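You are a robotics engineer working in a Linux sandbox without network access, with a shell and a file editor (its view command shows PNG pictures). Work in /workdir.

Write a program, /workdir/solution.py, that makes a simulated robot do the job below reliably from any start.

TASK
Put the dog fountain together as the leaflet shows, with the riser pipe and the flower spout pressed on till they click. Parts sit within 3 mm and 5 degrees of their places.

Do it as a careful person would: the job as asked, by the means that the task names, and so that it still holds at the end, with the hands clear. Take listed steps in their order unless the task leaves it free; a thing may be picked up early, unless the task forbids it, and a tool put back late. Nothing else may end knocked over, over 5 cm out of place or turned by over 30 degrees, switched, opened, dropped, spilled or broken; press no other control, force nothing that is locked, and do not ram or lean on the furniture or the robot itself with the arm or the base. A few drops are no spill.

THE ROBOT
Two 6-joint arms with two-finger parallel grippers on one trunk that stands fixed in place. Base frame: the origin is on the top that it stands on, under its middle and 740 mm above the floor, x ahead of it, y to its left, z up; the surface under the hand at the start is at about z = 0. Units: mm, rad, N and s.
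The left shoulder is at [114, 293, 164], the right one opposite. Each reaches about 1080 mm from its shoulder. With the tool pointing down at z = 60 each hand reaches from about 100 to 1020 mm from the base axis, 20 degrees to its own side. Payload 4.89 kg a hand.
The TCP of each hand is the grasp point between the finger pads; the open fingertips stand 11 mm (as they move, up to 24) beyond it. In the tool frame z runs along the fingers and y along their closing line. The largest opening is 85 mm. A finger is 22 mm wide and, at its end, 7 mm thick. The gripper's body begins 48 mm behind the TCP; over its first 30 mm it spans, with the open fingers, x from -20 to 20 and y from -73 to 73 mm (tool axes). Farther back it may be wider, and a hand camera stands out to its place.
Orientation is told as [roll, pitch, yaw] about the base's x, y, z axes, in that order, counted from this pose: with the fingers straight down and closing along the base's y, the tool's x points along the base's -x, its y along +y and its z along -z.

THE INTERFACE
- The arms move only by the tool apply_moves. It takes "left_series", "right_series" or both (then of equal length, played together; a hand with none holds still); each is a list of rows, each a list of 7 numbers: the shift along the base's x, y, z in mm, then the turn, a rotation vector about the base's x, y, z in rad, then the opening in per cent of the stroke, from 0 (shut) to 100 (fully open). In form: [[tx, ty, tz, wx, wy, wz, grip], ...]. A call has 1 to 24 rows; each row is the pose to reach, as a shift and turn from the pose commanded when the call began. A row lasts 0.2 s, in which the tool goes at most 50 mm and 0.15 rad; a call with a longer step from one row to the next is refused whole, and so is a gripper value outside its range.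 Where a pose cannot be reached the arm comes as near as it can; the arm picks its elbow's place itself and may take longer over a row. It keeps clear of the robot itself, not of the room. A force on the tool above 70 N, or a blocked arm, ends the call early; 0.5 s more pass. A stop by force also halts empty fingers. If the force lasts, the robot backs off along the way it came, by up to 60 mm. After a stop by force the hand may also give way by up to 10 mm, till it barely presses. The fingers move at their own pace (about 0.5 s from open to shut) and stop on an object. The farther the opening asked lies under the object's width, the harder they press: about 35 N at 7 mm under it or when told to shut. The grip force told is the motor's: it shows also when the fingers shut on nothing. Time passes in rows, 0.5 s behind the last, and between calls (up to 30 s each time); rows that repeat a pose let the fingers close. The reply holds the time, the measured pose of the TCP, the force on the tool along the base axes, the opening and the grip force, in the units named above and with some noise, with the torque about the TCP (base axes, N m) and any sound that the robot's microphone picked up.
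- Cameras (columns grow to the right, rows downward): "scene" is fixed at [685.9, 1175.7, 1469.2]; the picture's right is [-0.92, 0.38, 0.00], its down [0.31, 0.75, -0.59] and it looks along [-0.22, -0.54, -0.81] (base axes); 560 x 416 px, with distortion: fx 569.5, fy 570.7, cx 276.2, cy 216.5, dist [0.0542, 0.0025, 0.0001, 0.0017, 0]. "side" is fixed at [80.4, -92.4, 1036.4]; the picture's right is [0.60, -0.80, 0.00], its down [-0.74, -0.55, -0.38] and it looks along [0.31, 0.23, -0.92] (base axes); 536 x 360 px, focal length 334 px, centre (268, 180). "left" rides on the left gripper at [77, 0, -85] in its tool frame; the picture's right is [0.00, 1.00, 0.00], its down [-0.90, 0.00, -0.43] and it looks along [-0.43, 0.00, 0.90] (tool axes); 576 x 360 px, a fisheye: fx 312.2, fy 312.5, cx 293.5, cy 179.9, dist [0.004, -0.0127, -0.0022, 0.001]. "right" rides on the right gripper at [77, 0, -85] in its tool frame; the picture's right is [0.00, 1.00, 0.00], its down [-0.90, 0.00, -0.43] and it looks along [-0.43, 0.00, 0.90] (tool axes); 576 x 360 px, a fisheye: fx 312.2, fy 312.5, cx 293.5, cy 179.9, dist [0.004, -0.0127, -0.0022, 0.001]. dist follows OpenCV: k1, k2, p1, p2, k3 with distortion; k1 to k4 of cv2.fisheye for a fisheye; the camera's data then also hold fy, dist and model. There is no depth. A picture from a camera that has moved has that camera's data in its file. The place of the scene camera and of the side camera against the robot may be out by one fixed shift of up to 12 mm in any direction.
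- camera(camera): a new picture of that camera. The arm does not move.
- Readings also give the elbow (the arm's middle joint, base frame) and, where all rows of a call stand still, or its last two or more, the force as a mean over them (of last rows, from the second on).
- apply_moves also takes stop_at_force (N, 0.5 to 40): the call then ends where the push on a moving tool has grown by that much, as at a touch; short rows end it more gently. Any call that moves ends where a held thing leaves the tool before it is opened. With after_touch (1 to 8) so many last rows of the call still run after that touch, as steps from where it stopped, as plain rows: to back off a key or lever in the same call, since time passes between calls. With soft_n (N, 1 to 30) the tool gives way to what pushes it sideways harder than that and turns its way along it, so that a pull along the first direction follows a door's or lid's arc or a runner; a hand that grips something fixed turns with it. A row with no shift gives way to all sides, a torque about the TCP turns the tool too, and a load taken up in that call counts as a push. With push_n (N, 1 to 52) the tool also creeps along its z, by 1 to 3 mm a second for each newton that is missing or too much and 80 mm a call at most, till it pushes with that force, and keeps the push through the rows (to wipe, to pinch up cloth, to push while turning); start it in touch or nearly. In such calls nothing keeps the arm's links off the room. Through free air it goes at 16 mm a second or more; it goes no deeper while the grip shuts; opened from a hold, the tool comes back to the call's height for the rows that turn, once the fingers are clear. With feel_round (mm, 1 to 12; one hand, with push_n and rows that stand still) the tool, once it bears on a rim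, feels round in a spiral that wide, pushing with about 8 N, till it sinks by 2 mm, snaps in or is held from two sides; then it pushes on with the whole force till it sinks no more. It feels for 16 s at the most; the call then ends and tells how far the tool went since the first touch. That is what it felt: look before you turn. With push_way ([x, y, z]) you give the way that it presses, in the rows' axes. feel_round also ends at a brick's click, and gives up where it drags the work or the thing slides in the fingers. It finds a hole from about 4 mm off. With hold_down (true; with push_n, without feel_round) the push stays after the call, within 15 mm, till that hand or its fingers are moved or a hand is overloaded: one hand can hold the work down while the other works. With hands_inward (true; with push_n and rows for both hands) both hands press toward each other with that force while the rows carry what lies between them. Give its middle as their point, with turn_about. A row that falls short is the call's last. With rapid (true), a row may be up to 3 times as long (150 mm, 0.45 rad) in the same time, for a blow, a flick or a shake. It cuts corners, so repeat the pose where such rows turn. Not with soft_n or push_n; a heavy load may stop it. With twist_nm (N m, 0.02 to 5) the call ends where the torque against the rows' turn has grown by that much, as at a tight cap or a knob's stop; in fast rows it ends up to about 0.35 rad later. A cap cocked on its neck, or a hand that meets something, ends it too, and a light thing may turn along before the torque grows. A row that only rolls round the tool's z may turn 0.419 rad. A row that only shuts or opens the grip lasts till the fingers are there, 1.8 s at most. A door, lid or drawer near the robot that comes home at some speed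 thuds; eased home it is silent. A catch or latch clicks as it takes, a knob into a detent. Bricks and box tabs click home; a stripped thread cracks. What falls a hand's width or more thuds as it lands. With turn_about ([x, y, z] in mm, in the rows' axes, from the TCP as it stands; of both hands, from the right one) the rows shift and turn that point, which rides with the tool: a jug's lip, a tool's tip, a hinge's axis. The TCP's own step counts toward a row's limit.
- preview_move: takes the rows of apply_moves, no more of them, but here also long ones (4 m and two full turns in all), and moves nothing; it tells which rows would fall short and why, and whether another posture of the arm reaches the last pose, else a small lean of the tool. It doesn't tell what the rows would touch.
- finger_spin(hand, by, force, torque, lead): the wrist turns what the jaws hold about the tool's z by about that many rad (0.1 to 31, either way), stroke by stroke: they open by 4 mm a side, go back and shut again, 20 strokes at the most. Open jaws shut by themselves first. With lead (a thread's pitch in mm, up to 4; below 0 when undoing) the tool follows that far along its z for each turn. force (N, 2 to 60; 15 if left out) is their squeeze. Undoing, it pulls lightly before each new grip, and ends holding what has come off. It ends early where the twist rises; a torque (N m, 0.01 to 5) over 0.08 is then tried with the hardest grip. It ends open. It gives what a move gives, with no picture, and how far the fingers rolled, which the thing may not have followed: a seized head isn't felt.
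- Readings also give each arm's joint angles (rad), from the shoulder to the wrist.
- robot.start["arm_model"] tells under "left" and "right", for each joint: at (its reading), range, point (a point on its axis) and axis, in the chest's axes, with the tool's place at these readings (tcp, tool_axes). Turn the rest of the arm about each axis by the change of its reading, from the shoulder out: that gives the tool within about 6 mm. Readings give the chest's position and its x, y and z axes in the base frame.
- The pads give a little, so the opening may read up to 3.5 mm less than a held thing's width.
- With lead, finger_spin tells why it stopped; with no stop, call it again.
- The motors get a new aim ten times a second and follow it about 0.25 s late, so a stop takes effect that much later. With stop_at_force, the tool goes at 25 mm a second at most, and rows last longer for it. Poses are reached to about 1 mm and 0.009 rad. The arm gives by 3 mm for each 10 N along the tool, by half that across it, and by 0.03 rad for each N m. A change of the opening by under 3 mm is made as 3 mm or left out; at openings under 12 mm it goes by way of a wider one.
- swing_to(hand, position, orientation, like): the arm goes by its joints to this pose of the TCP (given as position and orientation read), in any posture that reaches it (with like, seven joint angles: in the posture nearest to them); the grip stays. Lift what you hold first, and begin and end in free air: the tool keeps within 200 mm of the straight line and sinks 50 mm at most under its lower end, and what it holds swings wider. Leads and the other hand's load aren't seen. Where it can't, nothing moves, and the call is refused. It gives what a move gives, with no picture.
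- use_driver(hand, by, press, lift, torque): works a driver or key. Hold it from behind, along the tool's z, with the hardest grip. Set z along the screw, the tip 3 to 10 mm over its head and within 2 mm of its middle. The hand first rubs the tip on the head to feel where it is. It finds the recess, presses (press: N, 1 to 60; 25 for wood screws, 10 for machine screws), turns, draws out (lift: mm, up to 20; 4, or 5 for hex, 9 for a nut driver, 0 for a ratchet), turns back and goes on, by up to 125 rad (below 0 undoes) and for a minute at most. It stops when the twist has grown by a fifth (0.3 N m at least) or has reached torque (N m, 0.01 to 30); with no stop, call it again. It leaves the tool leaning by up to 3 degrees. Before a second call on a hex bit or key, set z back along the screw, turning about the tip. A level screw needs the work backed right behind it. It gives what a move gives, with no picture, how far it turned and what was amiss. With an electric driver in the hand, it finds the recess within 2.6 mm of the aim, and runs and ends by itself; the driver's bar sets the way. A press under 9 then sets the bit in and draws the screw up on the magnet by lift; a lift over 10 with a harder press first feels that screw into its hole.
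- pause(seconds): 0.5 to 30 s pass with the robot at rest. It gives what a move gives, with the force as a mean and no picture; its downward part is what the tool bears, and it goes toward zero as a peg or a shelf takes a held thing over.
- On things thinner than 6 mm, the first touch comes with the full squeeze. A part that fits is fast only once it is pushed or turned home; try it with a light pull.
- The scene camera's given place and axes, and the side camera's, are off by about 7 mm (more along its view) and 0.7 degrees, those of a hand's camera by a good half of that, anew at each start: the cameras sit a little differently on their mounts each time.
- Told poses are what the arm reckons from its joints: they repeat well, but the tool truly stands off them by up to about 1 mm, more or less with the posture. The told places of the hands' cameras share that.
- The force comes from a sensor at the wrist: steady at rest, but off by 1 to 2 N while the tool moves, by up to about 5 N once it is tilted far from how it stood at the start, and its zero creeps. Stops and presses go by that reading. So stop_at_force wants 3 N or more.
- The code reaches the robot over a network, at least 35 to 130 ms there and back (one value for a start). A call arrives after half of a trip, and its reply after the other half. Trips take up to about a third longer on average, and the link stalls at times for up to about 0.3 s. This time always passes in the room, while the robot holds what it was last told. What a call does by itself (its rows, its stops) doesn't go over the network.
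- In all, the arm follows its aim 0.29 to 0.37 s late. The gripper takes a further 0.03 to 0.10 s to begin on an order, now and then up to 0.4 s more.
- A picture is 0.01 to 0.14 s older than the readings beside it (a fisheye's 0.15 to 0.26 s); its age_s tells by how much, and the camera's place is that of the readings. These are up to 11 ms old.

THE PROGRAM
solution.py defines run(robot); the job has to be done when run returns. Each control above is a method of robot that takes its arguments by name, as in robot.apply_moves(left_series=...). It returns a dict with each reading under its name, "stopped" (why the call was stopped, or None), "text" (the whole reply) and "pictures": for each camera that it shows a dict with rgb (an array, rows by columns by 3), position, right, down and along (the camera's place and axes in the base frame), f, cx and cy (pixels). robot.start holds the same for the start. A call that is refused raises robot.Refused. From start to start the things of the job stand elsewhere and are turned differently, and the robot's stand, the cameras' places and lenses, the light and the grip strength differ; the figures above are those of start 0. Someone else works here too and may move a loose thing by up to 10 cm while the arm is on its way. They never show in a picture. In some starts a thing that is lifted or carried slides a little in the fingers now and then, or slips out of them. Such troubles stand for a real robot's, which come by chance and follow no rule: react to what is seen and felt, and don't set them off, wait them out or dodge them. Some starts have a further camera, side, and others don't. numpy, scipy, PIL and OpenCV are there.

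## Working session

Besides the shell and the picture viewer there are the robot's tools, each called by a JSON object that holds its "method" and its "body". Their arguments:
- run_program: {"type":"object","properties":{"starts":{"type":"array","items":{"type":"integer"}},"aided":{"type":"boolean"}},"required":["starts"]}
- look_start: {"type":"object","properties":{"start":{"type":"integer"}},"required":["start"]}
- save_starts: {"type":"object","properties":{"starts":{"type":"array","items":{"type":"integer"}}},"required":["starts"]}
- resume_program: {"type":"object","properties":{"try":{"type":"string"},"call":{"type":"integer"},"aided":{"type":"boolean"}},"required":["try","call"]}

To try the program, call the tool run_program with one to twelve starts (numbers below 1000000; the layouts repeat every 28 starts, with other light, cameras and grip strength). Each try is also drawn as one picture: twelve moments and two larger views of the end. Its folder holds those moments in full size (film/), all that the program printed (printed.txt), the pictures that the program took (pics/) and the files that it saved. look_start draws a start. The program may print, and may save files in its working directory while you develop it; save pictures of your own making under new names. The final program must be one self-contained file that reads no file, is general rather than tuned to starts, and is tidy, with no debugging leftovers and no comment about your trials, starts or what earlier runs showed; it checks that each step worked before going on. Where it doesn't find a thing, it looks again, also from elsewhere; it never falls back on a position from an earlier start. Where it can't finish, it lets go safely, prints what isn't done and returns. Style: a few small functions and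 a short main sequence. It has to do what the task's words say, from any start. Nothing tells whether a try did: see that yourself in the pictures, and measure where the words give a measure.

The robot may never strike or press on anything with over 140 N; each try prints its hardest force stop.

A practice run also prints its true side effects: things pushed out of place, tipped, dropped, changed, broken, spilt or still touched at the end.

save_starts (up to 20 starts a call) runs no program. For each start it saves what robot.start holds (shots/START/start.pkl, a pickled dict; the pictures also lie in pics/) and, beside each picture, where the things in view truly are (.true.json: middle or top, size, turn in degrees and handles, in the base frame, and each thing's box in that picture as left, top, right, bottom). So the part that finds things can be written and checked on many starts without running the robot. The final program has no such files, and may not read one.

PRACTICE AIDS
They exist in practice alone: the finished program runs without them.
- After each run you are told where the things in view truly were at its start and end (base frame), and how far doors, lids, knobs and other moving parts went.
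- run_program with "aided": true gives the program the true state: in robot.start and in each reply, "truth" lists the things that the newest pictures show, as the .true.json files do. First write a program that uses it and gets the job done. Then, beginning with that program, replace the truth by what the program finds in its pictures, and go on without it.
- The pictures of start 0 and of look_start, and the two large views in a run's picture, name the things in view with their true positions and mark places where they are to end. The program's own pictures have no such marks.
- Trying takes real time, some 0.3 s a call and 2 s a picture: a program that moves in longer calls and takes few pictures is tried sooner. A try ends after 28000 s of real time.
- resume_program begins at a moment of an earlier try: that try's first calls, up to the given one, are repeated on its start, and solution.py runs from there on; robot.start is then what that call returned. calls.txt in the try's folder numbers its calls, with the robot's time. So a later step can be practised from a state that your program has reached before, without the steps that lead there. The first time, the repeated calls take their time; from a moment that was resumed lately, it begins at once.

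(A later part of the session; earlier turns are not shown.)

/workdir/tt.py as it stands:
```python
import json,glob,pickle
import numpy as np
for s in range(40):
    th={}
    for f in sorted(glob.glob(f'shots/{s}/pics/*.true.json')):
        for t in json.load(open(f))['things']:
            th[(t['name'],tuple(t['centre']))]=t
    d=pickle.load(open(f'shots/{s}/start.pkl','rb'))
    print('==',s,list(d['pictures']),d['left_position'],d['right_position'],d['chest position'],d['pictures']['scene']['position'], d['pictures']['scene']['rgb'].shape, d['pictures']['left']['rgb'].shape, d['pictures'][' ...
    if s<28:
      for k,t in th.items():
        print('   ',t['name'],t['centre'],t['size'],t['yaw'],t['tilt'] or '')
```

```bash
cd /workdir; python3 tt.py | cut -c1-220 | grep '==' | tail -21; cat > tt2.py <<'E'
import json,glob,pickle
import numpy as np
A={}
for s in range(40):
    th={}
    for f in sorted(glob.glob(f'shots/{s}/pics/*.true.json')):
        for t in json.load(open(f))['things']:
            th[(t['name'],tuple(t['centre']))]=t
    for k,t in th.items(): A.setdefault(t['name'],[]).append(t['centre']+[t['yaw']]+t['size'])
for k,v in A.items():
    v=np.array(v); print(k,len(v),v.min(0),v.max(0))
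E
python3 tt2.py
python3 -c "
from PIL import Image
ims=[Image.open(f'shots/{s}/pics/000_scene.png') for s in range(1,10)]
W=Image.new('RGB',(560*3,416*3))
for i,m in enumerate(ims): W.paste(m,(560*(i%3),416*(i//3)))
W.save('/tmp/a.png')
ims=[Image.open(f'shots/{s}/pics/000_side.png') for s in range(1,10)]
W=Image.new('RGB',(536*3,360*3))
for i,m in enumerate(ims): W.paste(m,(536*(i%3),360*(i//3)))
W.save('/tmp/b.png')
"
```

```text
== 19 ['scene', 'right', 'left', 'side'] [598.4, 526.7, 349.5] [560.4, -25.9, 273.0] [-0.0, 0.2, 163.9] [-212.9  731.   744.8] (416, 560, 3) (360, 576, 3) fisheye 312.2
== 20 ['scene', 'right', 'left', 'side'] [502.1, 354.9, 333.0] [554.2, -85.8, 321.5] [0.2, -0.0, 164.1] [-380.8 1396.1 1074.3] (416, 560, 3) (360, 576, 3) fisheye 312.2
== 21 ['scene', 'right', 'left', 'side'] [481.1, 406.1, 271.1] [555.5, -77.4, 308.2] [-0.1, -0.1, 163.9] [649.  760.8 762.4] (416, 560, 3) (360, 576, 3) fisheye 312.2
== 22 ['scene', 'right', 'left', 'side'] [477.6, 383.9, 330.4] [544.1, -135.3, 259.1] [-0.1, 0.1, 163.9] [ -55.6 1203.6  797. ] (416, 560, 3) (360, 576, 3) fisheye 312.2
== 23 ['scene', 'right', 'left', 'side'] [583.2, 502.9, 260.7] [560.6, -21.6, 269.1] [-0.0, 0.1, 163.9] [ 146.4 1207.1  840.7] (416, 560, 3) (360, 576, 3) fisheye 312.2
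== 24 ['scene', 'right', 'left', 'side'] [647.0, 438.9, 331.9] [598.2, -174.8, 313.8] [-0.0, 0.0, 164.1] [ 650.1 1016.  1562.3] (416, 560, 3) (360, 576, 3) fisheye 312.2
== 25 ['scene', 'right', 'left', 'side'] [220.5, 767.6, 323.1] [554.0, -88.2, 332.7] [-0.2, -0.1, 164.0] [614.9 882.7 866.7] (416, 560, 3) (360, 576, 3) fisheye 312.2
== 26 ['scene', 'right', 'left', 'side'] [504.2, 354.1, 359.4] [560.8, -22.2, 308.1] [0.1, -0.2, 164.2] [-111.9  804.   647.9] (416, 560, 3) (360, 576, 3) fisheye 312.2
== 27 ['scene', 'right', 'left', 'side'] [538.9, 380.9, 302.2] [554.4, -90.6, 352.7] [-0.0, 0.1, 164.0] [162.3 878.8 746.8] (416, 560, 3) (360, 576, 3) fisheye 312.2
== 28 ['scene', 'right', 'left', 'side'] [477.3, 381.1, 300.5] [560.9, -7.0, 322.5] [-0.1, 0.1, 164.2] [1.000e-01 8.582e+02 7.203e+02] (416, 560, 3) (360, 576, 3) fisheye 312.2
== 29 ['scene', 'right', 'left', 'side'] [199.4, 776.5, 358.6] [560.3, -19.5, 305.3] [-0.0, -0.2, 163.9] [ 627.3 1156.7 1120.8] (416, 560, 3) (360, 576, 3) fisheye 312.2
== 30 ['scene', 'right', 'left', 'side'] [608.2, 485.0, 272.3] [559.7, -37.1, 279.6] [-0.1, 0.1, 164.0] [ 215.2 -612.7 1179.3] (416, 560, 3) (360, 576, 3) fisheye 312.2
== 31 ['scene', 'right', 'left', 'side'] [478.3, 436.3, 258.0] [554.9, -87.3, 289.2] [-0.1, -0.0, 163.9] [  24.   112.5 1058.1] (416, 560, 3) (360, 576, 3) fisheye 312.2
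== 32 ['scene', 'right', 'left', 'side'] [470.0, 411.1, 328.4] [559.5, -43.0, 265.7] [-0.1, -0.1, 164.0] [ 344.2 1258.3  803.3] (416, 560, 3) (360, 576, 3) fisheye 312.2
== 33 ['scene', 'right', 'left', 'side'] [500.7, 463.8, 328.8] [560.4, -24.0, 259.3] [0.0, 0.0, 164.0] [-139.  1054.   959.4] (416, 560, 3) (360, 576, 3) fisheye 312.2
== 34 ['scene', 'right', 'left', 'side'] [505.4, 435.0, 278.0] [555.3, -79.2, 341.7] [-0.1, 0.1, 164.0] [125.  827.5 764. ] (416, 560, 3) (360, 576, 3) fisheye 312.2
== 35 ['scene', 'right', 'left', 'side'] [464.5, 383.3, 325.5] [558.8, -48.2, 261.9] [0.1, -0.1, 163.9] [-33.5 821.8 764.2] (416, 560, 3) (360, 576, 3) fisheye 312.2
== 36 ['scene', 'right', 'left', 'side'] [225.0, 776.7, 358.4] [472.8, -36.4, 366.9] [-0.0, 0.2, 164.1] [568.8 880.5 912.5] (416, 560, 3) (360, 576, 3) fisheye 312.2
== 37 ['scene', 'right', 'left', 'side'] [396.2, 466.9, 292.1] [474.6, 12.1, 334.5] [0.1, 0.1, 164.1] [636.5 760.2 797.9] (416, 560, 3) (360, 576, 3) fisheye 312.2
== 38 ['scene', 'right', 'left', 'side'] [189.1, 772.1, 276.3] [560.6, -19.2, 336.6] [-0.1, -0.0, 164.1] [302.6 909.8 940.3] (416, 560, 3) (360, 576, 3) fisheye 312.2
== 39 ['scene', 'right', 'left', 'side'] [219.7, 774.9, 296.5] [558.4, -54.2, 297.3] [0.1, -0.0, 164.0] [-90.4  17.6 825.7] (416, 560, 3) (360, 576, 3) fisheye 312.2
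fountain basin 40 [232.  91.  39. -99. 196. 196.  78.] [308. 150.  39. -84. 196. 196.  78.]
cordless pump 40 [ 124.  504.   21. -123.   40.   40.   42.] [284. 584.  21. -56.  40.  40.  42.]
foam sleeve 40 [ 241.  418.   11. -121.   56.   56.   22.] [483. 584.  11. -55.  56.  56.  22.]
filter plate 40 [242. 335.  11. -95. 178. 178.  22.] [295. 398.  11. -68. 178. 178.  22.]
carbon filter 80 [ 369. -119.    9.  -39.   40.   66.   17.] [506. 346.   9.  40.  40.  66.  17.]
drinking dish 40 [ 190. -137.   11.  -97.  198.  198.   22.] [306. -75.  11. -79. 198. 198.  22.]
riser pipe 40 [ 122. -301.   33. -174.   26.   26.   66.] [ 375. -110.   33.  179.   26.   26.   66.]
flower spout 40 [ 310. -289.   17. -178.   49.   44.   33.] [ 487. -191.   17.  179.   49.   44.   33.]
leaflet 40 [ 595.   39.  133. -103.  420.  193.  265.] [662. 280. 133. -77. 420. 193. 265.]
clay flowerpot 30 [ 615. -460.   44. -180.  102.   99.   88.] [675. 730.  44. 180. 102.  99.  88.]
```

View /tmp/a.png

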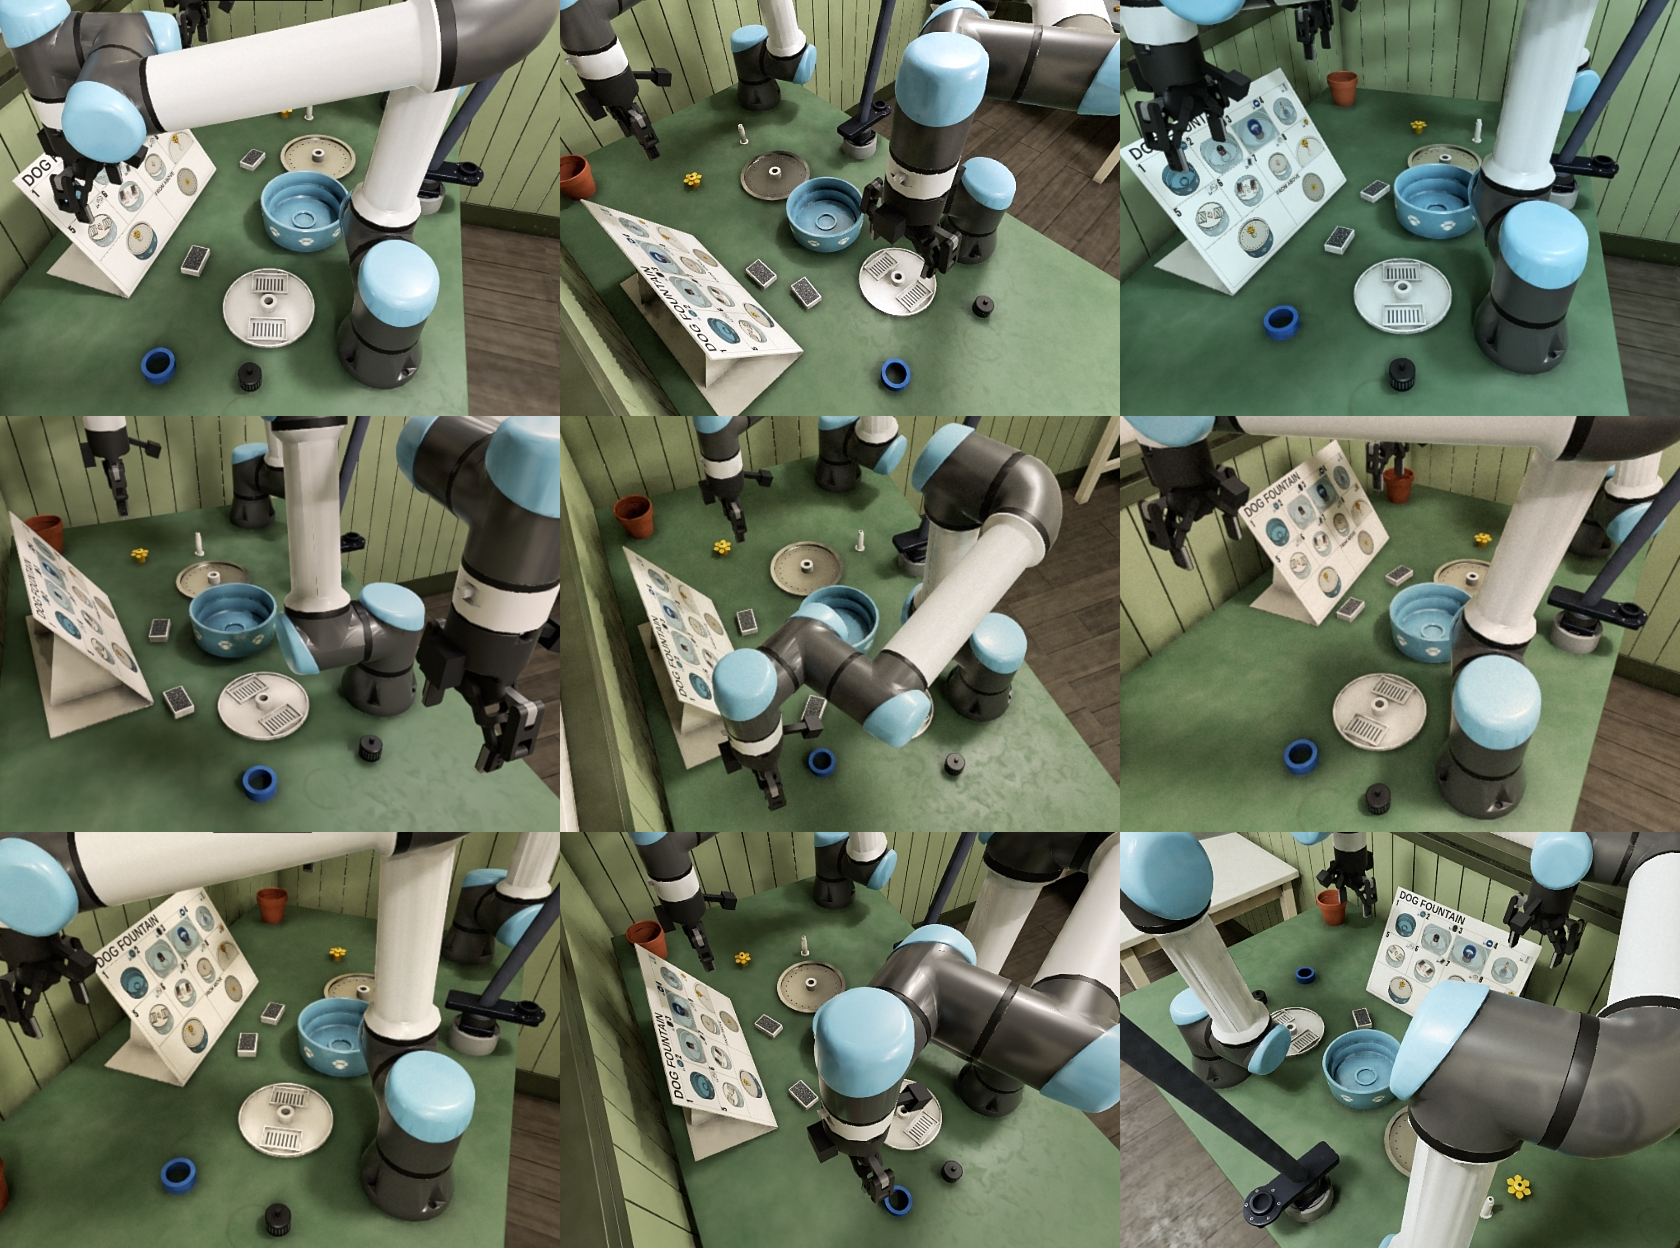

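View /tmp/b.png

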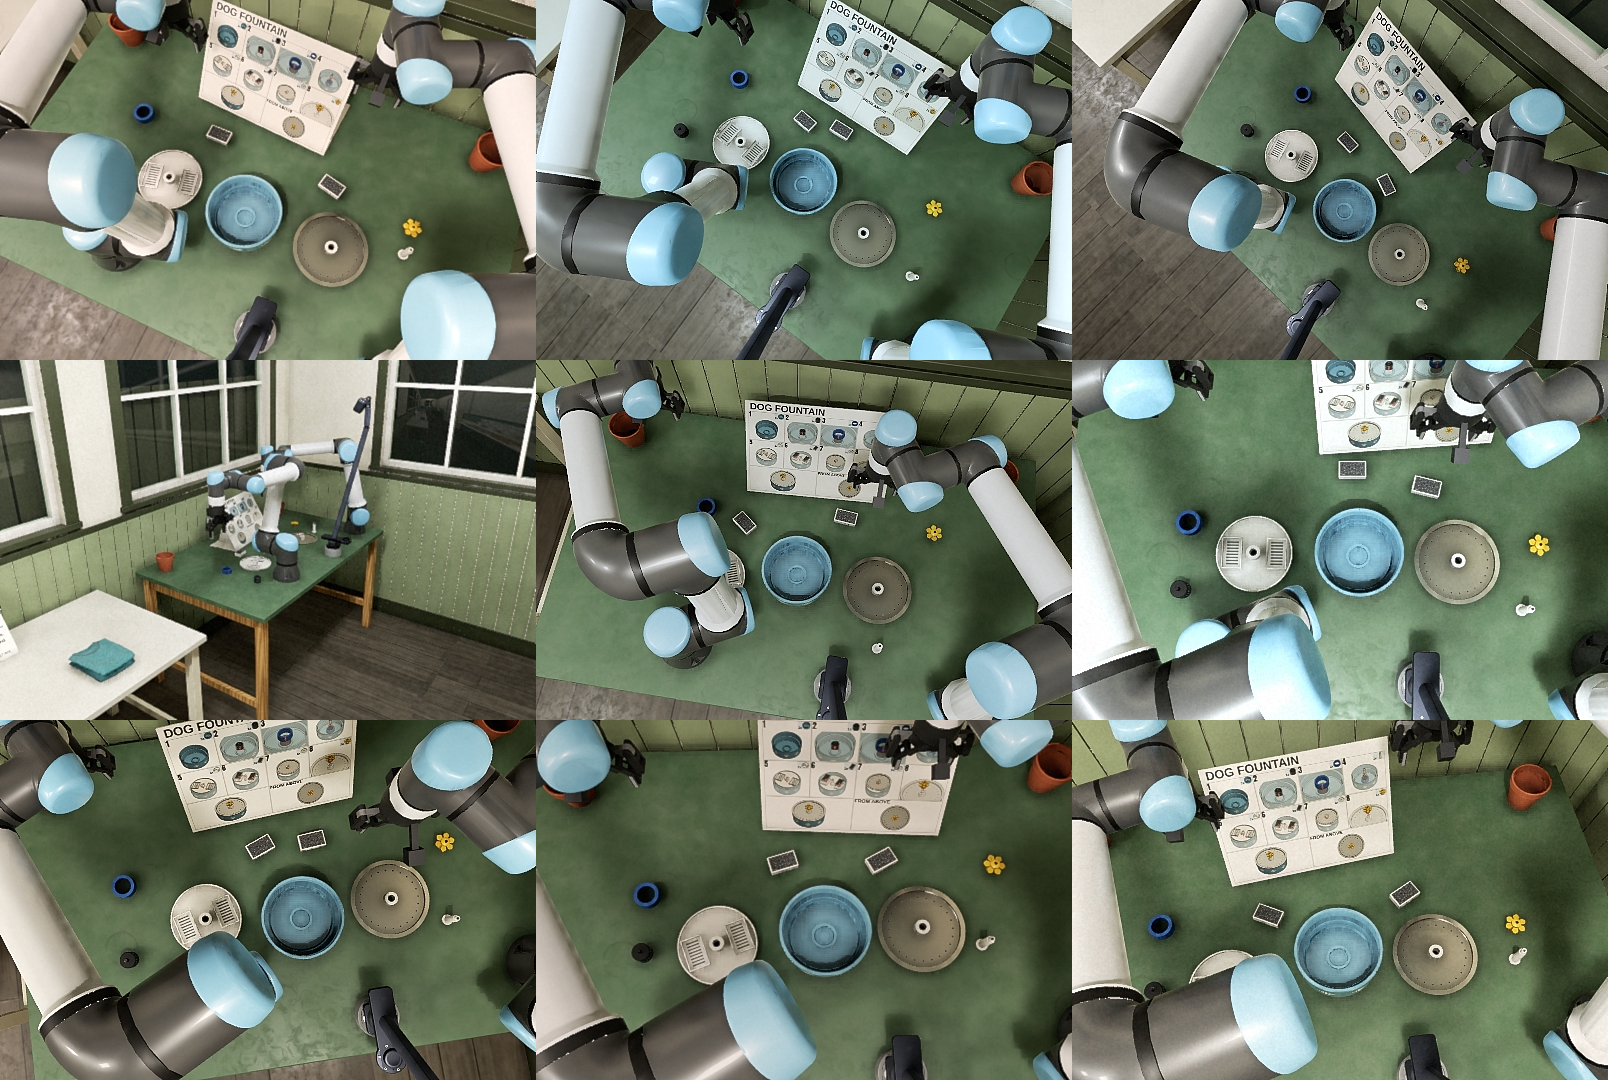

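```bash
mkdir -p /workdir/dev; cd /workdir; cat > dev/lib0.py <<'E'
import numpy as np, cv2, json, pickle
from scipy.spatial.transform import Rotation as Rot
R0=np.diag([-1.,1,-1])
def ori(r,p,y): return Rot.from_euler('xyz',[r,p,y]).as_matrix()@R0
class Arm:
    def __init__(s,robot,side):
        s.r=robot; s.side=side; s.last=robot.start; s.grip=100*min(1,robot.start[side+'_finger_gap']/85); s.sync()
    def sync(s):
        s.p=np.array(s.last[s.side+'_position'],float); s.R=ori(*s.last[s.side+'_orientation'])
    def pos(s): return np.array(s.last[s.side+'_position'],float)
    def force(s): return np.array(s.last[s.side+'_ft_force'],float)
    def gap(s): return s.last[s.side+'_finger_gap']
    def rows(s,p,R,step=40,turn=0.12,grip=None):
        d=np.array(p,float)-s.p; w=Rot.from_matrix(R@s.R.T).as_rotvec()
        n=int(max(1,np.ceil(np.linalg.norm(d)/step),np.ceil(np.linalg.norm(w)/turn)))
        return d,w,n
    def go(s,p,R=None,step=40,turn=0.12,grip=None,hold=0,**kw):
        R=s.R if R is None else R
        if grip is not None: s.grip=grip
        d,w,n=s.rows(p,R,step,turn)
        while True:
            d,w,n=s.rows(p,R,step,turn)
            m=min(n,24-hold)
            rows=[[*map(float,d*k/n),*map(float,w*k/n),s.grip] for k in range(1,m+1)]
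            if m==n: rows+= [rows[-1]]*hold
            s.last=s.r.apply_moves(**{s.side+'_series':rows},**kw)
            s.p=s.p+d*m/n; s.R=Rot.from_rotvec(w*m/n).as_matrix()@s.R
            if s.last['stopped']:
                s.sync(); break
            if m==n: break
        return s.last
    def look(s,name=None):
        r=s.r.camera(camera=s.side)
        return r['pictures'][s.side]
E
cat dev/lib0.py > solution.py; cat >> solution.py <<'E'
def run(robot):
    L=Arm(robot,'left'); R=Arm(robot,'right')
    r=R.go([R.p[0],R.p[1],380]); print(r['text']); print(r.keys(), r['pictures'].keys())
    L.go([L.p[0],L.p[1],380])
    L.go([450,600,380])
    R.go([400,100,330],ori(0,-0.5,0)); R.look()
    for y,z,x in [(230,270,510),(125,270,510),(20,270,510),(20,190,460),(125,190,460),(230,190,460)]:
        r=R.go([x,y,z],ori(0,-0.5,0),hold=1); print(r['text']); R.look()
    R.go([400,100,330],ori(0,0,0))
    for x,y,z in [(380,142,200),(340,142,120),(380,-91,150),(330,-91,70),(400,-235,110),(490,-250,70)]:
        R.go([x,y,max(z,R.p[2])]); R.go([x,y,z],hold=1); R.look()
    R.go([400,-300,300])
    for x,y,z in [(403,575,70),(300,578,90),(380,385,150),(320,385,70)]:
        L.go([x,y,max(z,L.p[2])]); r=L.go([x,y,z],hold=1); L.look(); print(r['text'])
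E
```

```text
(no output)
```

{"method": "run_program", "body": {"starts": [0], "aided": true}}

```text
start 0: the program ran to its end; ended at 51 s after 49 calls; force stops 0; side effects: none; picture: runs/003_start0/film.png
truly, at the start (base frame, mm): fountain basin middle [298.0, 142.0, 39.0], turned -91.0 degrees; cordless pump middle [284.0, 578.0, 21.0], turned -66.0 degrees; foam sleeve middle [403.0, 575.0, 11.0], turned -102.0 degrees; filter plate middle [295.0, 385.0, 11.0], turned -70.0 degrees; carbon filter middle [481.0, 182.0, 9.0], turned 8.0 degrees; carbon filter middle [452.0, -31.0, 9.0], turned 23.0 degrees; drinking dish middle [298.0, -91.0, 11.0], turned -90.0 degrees; riser pipe middle [375.0, -235.0, 33.0], turned 145.0 degrees; flower spout middle [477.0, -250.0, 17.0], turned -145.0 degrees; leaflet middle [639.0, 125.0, 133.0], turned -93.0 degrees; clay flowerpot middle [665.0, 730.0, 44.0], turned 180.0 degrees; clay flowerpot middle [675.0, -410.0, 44.0], turned 180.0 degrees
truly, at the end (base frame, mm): fountain basin middle [298.0, 142.0, 39.0], turned -91.0 degrees; cordless pump middle [284.0, 578.0, 21.0], turned -66.0 degrees; foam sleeve middle [403.0, 575.0, 11.0], turned -102.0 degrees; filter plate middle [295.0, 385.0, 11.0], turned -70.0 degrees; carbon filter middle [481.0, 182.0, 9.0], turned 8.0 degrees; carbon filter middle [452.0, -31.0, 9.0], turned 23.0 degrees; drinking dish middle [298.0, -91.0, 11.0], turned -90.0 degrees; riser pipe middle [375.0, -235.0, 33.0], turned 145.0 degrees; flower spout middle [477.0, -250.0, 17.0], turned -145.0 degrees; clay flowerpot middle [675.0, -410.0, 44.0], turned 180.0 degrees; leaflet middle [639.0, 125.0, 133.0], turned -93.0 degrees
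xes: [[1.0, 0.0, 0.0], [0.0, 1.0, 0.0], [0.0, 0.0, 1.0]]
clock: 44.8
left_position: [299.5, 578.9, 90.0]
left_orientation: [0.0, 0.002, 0.0]
left_ft_force: [-0.2, -0.3, 0.3]
left_mean force: [-0.09, -0.33, 0.23]
left_ft_torque: [0.04, -0.01, 0.01]
left_finger_gap: 85.2
left_grasp_force: 0.1
left_joint angles: [-1.07, -0.407, 0.0, 2.581, 2.171, 1.571, -1.07]
left_elbow: [-15.1, 269.0, 554.0]
right_position: [399.4, -300.0, 300.1]
right_orientation: [0.0, 0.002, 0.003]
right_ft_force: [-0.3, 0.4, -0.4]
right_mean force: [-0.37, 0.37, -0.38]
right_ft_torque: [-0.07, -0.04, 0.0]
right_finger_gap: 85.2
right_grasp_force: 0.0
right_joint angles: [-0.04, -0.377, 0.0, 1.991, 1.611, 1.573, -0.045]
right_elbow: [-96.0, -407.1, 558.9]
left joints allow a turn about the tool's z of: [1.92, -4.014]
chest position: [-0.2, 0.2, 164.0]
chest axes: [[1.0, 0.0, 0.0], [0.0, 1.0, 0.0], [0.0, 0.0, 1.0]]
clock: 48.1
left_position: [379.8, 385.5, 149.9]
left_orientation: [0.0, 0.002, 0.0]
left_ft_force: [-0.3, -0.2, 0.4]
left_mean force: [-0.22, -0.2, 0.33]
left_ft_torque: [0.02, -0.04, 0.0]
left_finger_gap: 85.2
left_grasp_force: 0.1
left_joint angles: [-0.323, -0.394, 0.0, 2.398, 2.004, 1.571, -0.321]
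left_elbow: [-91.9, 361.8, 556.9]
right_position: [399.6, -299.8, 300.0]
right_orientation: [0.0, 0.002, 0.003]
right_ft_force: [-0.5, 0.3, -0.4]
right_mean force: [-0.37, 0.37, -0.35]
right_ft_torque: [-0.07, -0.07, 0.0]
right_finger_gap: 85.2
right_grasp_force: 0.0
right_joint angles: [-0.04, -0.377, 0.0, 1.991, 1.611, 1.573, -0.044]
right_elbow: [-96.0, -407.1, 558.9]
left joints allow a turn about the tool's z of: [2.618, -3.316]
chest position: [-0.2, 0.2, 164.0]
chest axes: [[1.0, 0.0, 0.0], [0.0, 1.0, 0.0], [0.0, 0.0, 1.0]]
clock: 50.7
left_position: [319.1, 385.4, 70.1]
left_orientation: [0.0, 0.002, 0.0]
left_ft_force: [0.3, -0.2, 0.3]
left_ft_torque: [0.01, 0.04, 0.0]
left_finger_gap: 85.2
left_grasp_force: 0.0
left_joint angles: [-0.405, -0.468, 0.0, 2.669, 2.199, 1.571, -0.405]
left_elbow: [-113.0, 338.1, 542.9]
right_position: [399.6, -299.8, 300.0]
right_orientation: [0.0, 0.002, 0.003]
right_ft_force: [-0.3, 0.4, -0.3]
right_ft_torque: [-0.07, -0.04, 0.0]
right_finger_gap: 85.2
right_grasp_force: 0.0
right_joint angles: [-0.04, -0.377, 0.0, 1.991, 1.611, 1.573, -0.044]
right_elbow: [-96.0, -407.1, 558.9]
left joints allow a turn about the tool's z of: [2.618, -3.316]
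chest position: [-0.2, 0.2, 164.0]
chest axes: [[1.0, 0.0, 0.0], [0.0, 1.0, 0.0], [0.0, 0.0, 1.0]]
```

```bash
cd /workdir; ls runs/003_start0 runs/003_start0/pics | head -120 | tr '\n' ' '; head -30 runs/003_start0/printed.txt; cat runs/003_start0/calls.txt | cut -c1-150 | head -20
```

```text
runs/003_start0: calls.txt film film.png pics printed.txt solution.py  runs/003_start0/pics: 000_left.json 000_left.png 000_right.json 000_right.png 000_scene.json 000_scene.png 000_side.json 000_side.png 006_right.json 006_right.png 008_right.json 008_right.png 010_right.json 010_right.png 013_right.json 013_right.png 015_right.json 015_right.png 017_right.json 017_right.png 020_right.json 020_right.png 025_right.json 025_right.png 028_right.json 028_right.png 032_right.json 032_right.png 035_right.json 035_right.png 039_right.json 039_right.png 042_right.json 042_right.png 047_left.json 047_left.png 051_left.json 051_left.png 054_left.json 054_left.png 058_left.json 058_left.png clock: 1.3
left_position: [619.4, 512.7, 275.7]
left_orientation: [0.0, 0.001, 0.0]
left_ft_force: [0.1, 0.1, -0.2]
left_ft_torque: [-0.01, 0.02, 0.0]
left_finger_gap: 85.2
left_grasp_force: 0.0
left_joint angles: [-0.403, 0.154, 0.0, 1.587, 1.738, 1.571, -0.403]
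left_elbow: [122.9, 439.0, 584.0]
right_position: [557.2, -66.0, 380.3]
right_orientation: [0.002, -0.003, -0.002]
right_ft_force: [-0.6, 0.3, -0.4]
right_ft_torque: [-0.03, -0.08, 0.0]
right_finger_gap: 85.2
right_grasp_force: 0.0
right_joint angles: [0.396, 0.25, 0.0, 1.203, 1.456, 1.571, 0.398]
right_elbow: [153.9, -373.0, 576.0]
right joints allow a turn about the tool's z of: [2.618, -3.316]
chest position: [-0.2, 0.2, 164.0]
chest axes: [[1.0, 0.0, 0.0], [0.0, 1.0, 0.0], [0.0, 0.0, 1.0]]
dict_keys(['stopped', 'text', 'clock', 'left_position', 'left_orientation', 'left_ft_force', 'left_ft_torque', 'left_finger_gap', 'left_grasp_force', 'left_joint angles', 'left_elbow', 'right_position', 'right_orientation', 'right_ft_force', 'right_ft_torque', 'right_finger_gap', 'right_grasp_force', 'right_joint angles', 'right_elbow', "right joints allow a turn about the tool's z of", 'chest position', 'chest axes', 'truth', 'pictures']) dict_keys([])
clock: 8.5
left_position: [450.0, 600.1, 380.1]
left_orientation: [0.0, 0.002, 0.0]
left_ft_force: [0.5, -0.7, -0.2]
left_ft_torque: [0.1, 0.08, 0.0]
left_finger_gap: 85.2
left_grasp_force: 0.1
left_joint angles: [-0.749, -0.192, 0.0, 1.658, 1.464, 1.571, -0.749]
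left_elbow: [5.1, 360.0, 581.1]
1 1.3 s apply_moves
2 2.7 s apply_moves
3 4.5 s apply_moves
4 6.4 s apply_moves
5 6.5 s camera
6 8.5 s apply_moves
7 8.6 s camera
8 10.2 s apply_moves
9 10.3 s camera
10 11.9 s apply_moves
11 12.0 s camera
12 13.6 s apply_moves
13 13.7 s camera
14 15.3 s apply_moves
15 15.4 s camera
16 17.0 s apply_moves
17 17.1 s camera
18 19.1 s apply_moves
19 20.2 s apply_moves
20 22.0 s apply_moves
```

```bash
cd /workdir; cat > dev/mont.py <<'E'
import sys
from PIL import Image
# usage: mont.py out cols scale rot files...
out=sys.argv[1]; cols=int(sys.argv[2]); sc=float(sys.argv[3]); rot=int(sys.argv[4]); fs=sys.argv[5:]
ims=[Image.open(f).convert('RGB').rotate(rot,expand=True) for f in fs]
ims=[m.resize((int(m.width*sc),int(m.height*sc)),Image.LANCZOS) for m in ims]
w=max(m.width for m in ims); h=max(m.height for m in ims)
W=Image.new('RGB',(w*cols,h*((len(ims)+cols-1)//cols)))
for i,m in enumerate(ims): W.paste(m,(w*(i%cols),h*(i//cols)))
W.save(out)
E
cd runs/003_start0/pics; python3 /workdir/dev/mont.py /tmp/a.png 2 1.5 180 006_right.png 008_right.png 010_right.png 013_right.png 015_right.png 017_right.png
```

```text
(no output)
```

View /tmp/a.png

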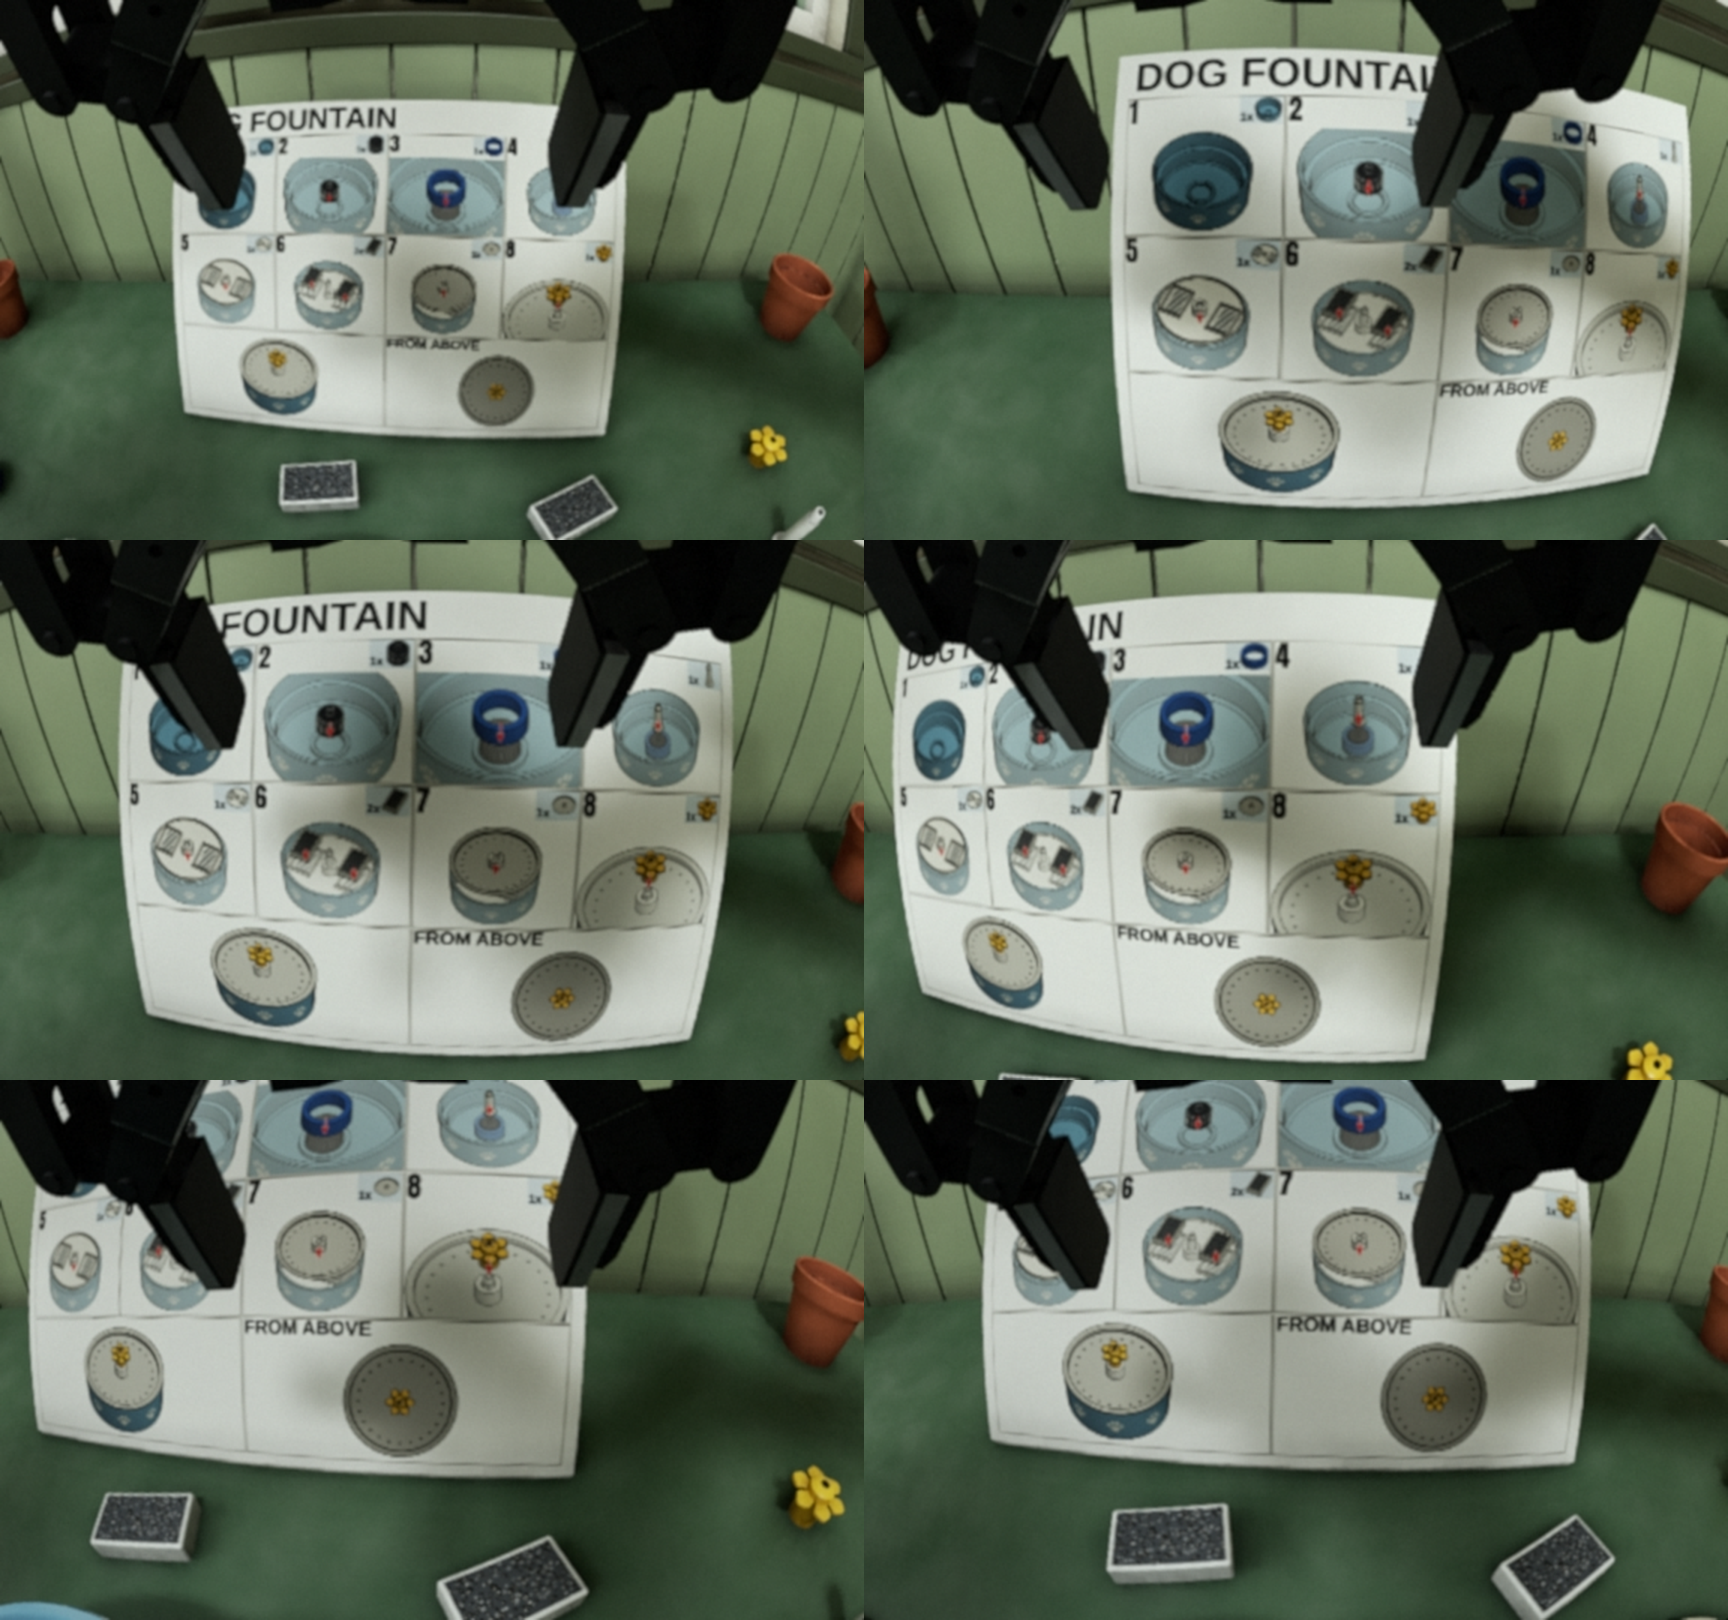

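```bash
cd /workdir/runs/003_start0/pics; python3 /workdir/dev/mont.py /tmp/a.png 3 1 180 020_right.png 025_right.png 028_right.png 032_right.png 035_right.png 039_right.png 042_right.png 047_left.png 051_left.png 054_left.png 058_left.png
```

```text
(no output)
```

View /tmp/a.png

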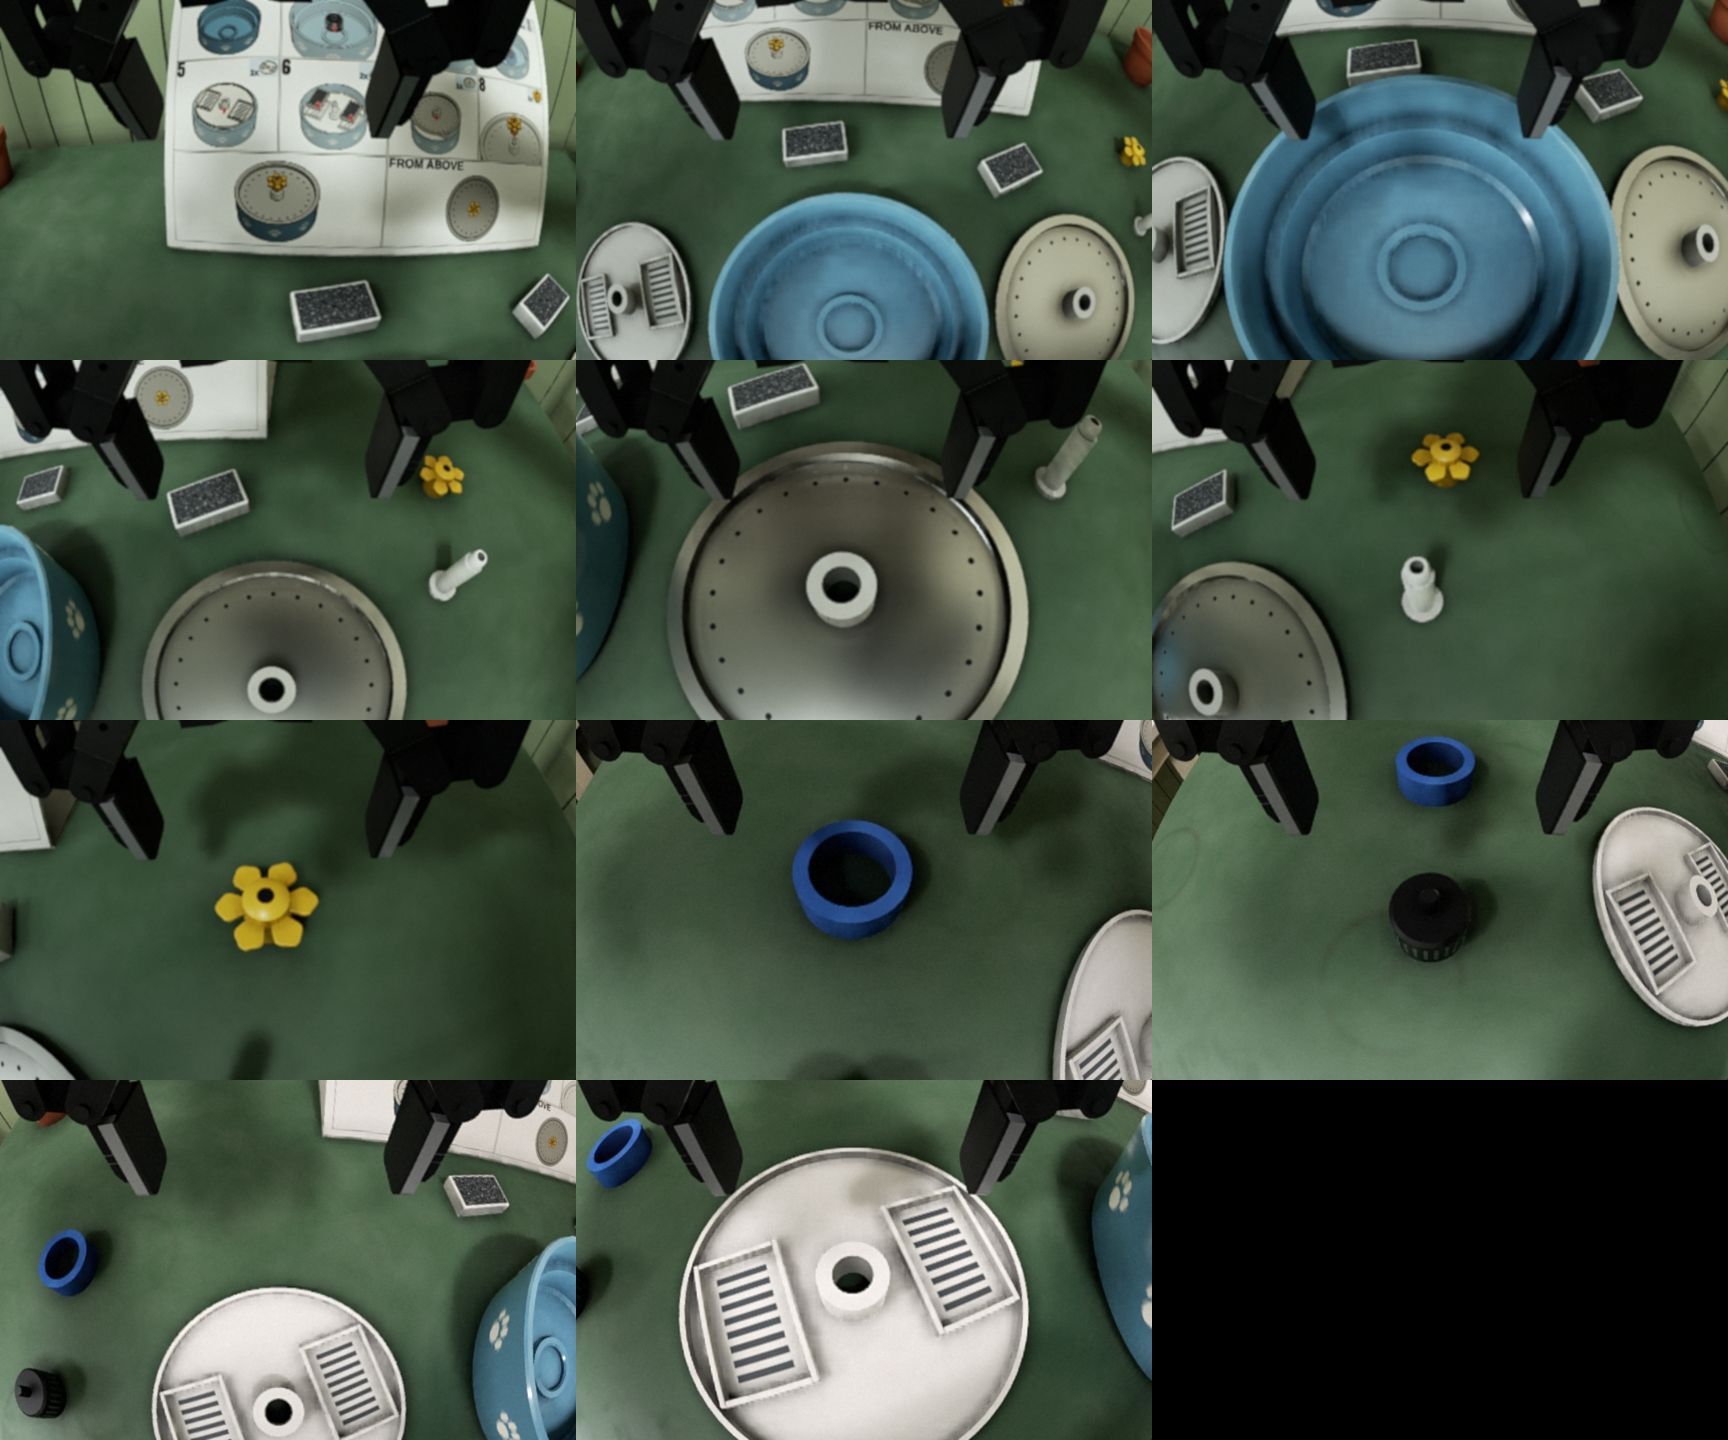

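```bash
cd /workdir; cat >> dev/lib0.py <<'E'
def toolR(yaw,lean=0):
    return Rot.from_euler('z',yaw).as_matrix()@Rot.from_euler('y',lean).as_matrix()@R0
CAM=np.array([77.,0,-85]); ALONG=np.array([-0.43,0,0.903])
def view(T,D,yaw,lean,off=0.0):
    R=toolR(yaw,lean)
    a=Rot.from_euler('y',off).as_matrix()@ALONG
    return np.array(T,float)-R@(CAM+D*a),R
def truth(robot):
    T={}
    for t in robot.start['truth']: T.setdefault(t['name'],[]).append(t)
    return T
E
cat dev/lib0.py > solution.py; cat >> solution.py <<'E'
def run(robot):
    L=Arm(robot,'left'); R=Arm(robot,'right')
    T=truth(robot)
    c=lambda n,i=0: np.array(T[n][i]['centre'])
    R.go([R.p[0],R.p[1],380]); L.go([L.p[0],L.p[1],380])
    L.go([450,600,300]); R.go([400,-250,300])
    def prev(A,p,Rm):
        d=np.array(p)-A.p; w=Rot.from_matrix(Rm@A.R.T).as_rotvec()
        r=robot.preview_move(**{A.side+'_series':[[d[0],d[1],0,*w,100],[*d,*w,100]]})
        return r
    r=prev(L,[195,557,22],toolR(0)); print(r)
    for p in ([195,557,22],[124,532,22],[154,560,22],[242,398,18]):
        az=np.arctan2(p[1]-420,p[0]-60)
        for lean in (0,0.15,0.3,0.45):
            print(p,'radial',lean,prev(L,p,toolR(az,lean))['text'][:330].replace('\n',' | '))
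    def tour(A,tag,Tp,views,safe):
        for D,yaw,lean in views:
            p,Rm=view(Tp,D,yaw,lean,0.1)
            A.go([A.p[0],A.p[1],max(A.p[2],safe)]); A.go([p[0],p[1],max(p[2],safe)],Rm); r=A.go(p,Rm,hold=2)
            A.look(); print('VIEW',tag,A.side,D,yaw,lean,p.round(),A.pos(),r['stopped'])
    V=[(190,0,0),(190,1.2,0),(190,-1.2,0),(170,0,0.45),(260,0.6,0.3),(260,-0.6,0.3)]
    tour(L,'sleeve',c('foam sleeve'),[(170,0,0),(170,1.4,0),(170,-1.0,0),(170,0.5,0.45),(165,0.3,-0.3)],120)
    tour(L,'pump',c('cordless pump'),[(170,0,0),(170,1.4,0),(170,-1.0,0),(170,0.5,0.45),(165,0.6,-0.3)],120)
    tour(L,'plate',c('filter plate'),V,150)
    tour(L,'basin',c('fountain basin'),[(D+40,y,l) for D,y,l in V],170)
    L.go([L.p[0],L.p[1],250]); L.go([450,600,300],toolR(0))
    tour(R,'basin',c('fountain basin'),[(D+40,y,l) for D,y,l in V],170)
    tour(R,'dish',c('drinking dish'),V,150)
    tour(R,'filter',c('carbon filter',1),[(170,0,0.3),(170,-1.4,0),(170,1.4,0)],150)
    tour(R,'riser',c('riser pipe'),[(180,0,0),(180,1.4,0),(180,-1.0,0),(170,0.5,0.45),(185,0,-0.4)],130)
    tour(R,'flower',c('flower spout'),[(160,0,0),(160,-1.4,0),(150,0,0.45),(160,-0.5,-0.4)],130)
E
```

```text
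(no output)
```

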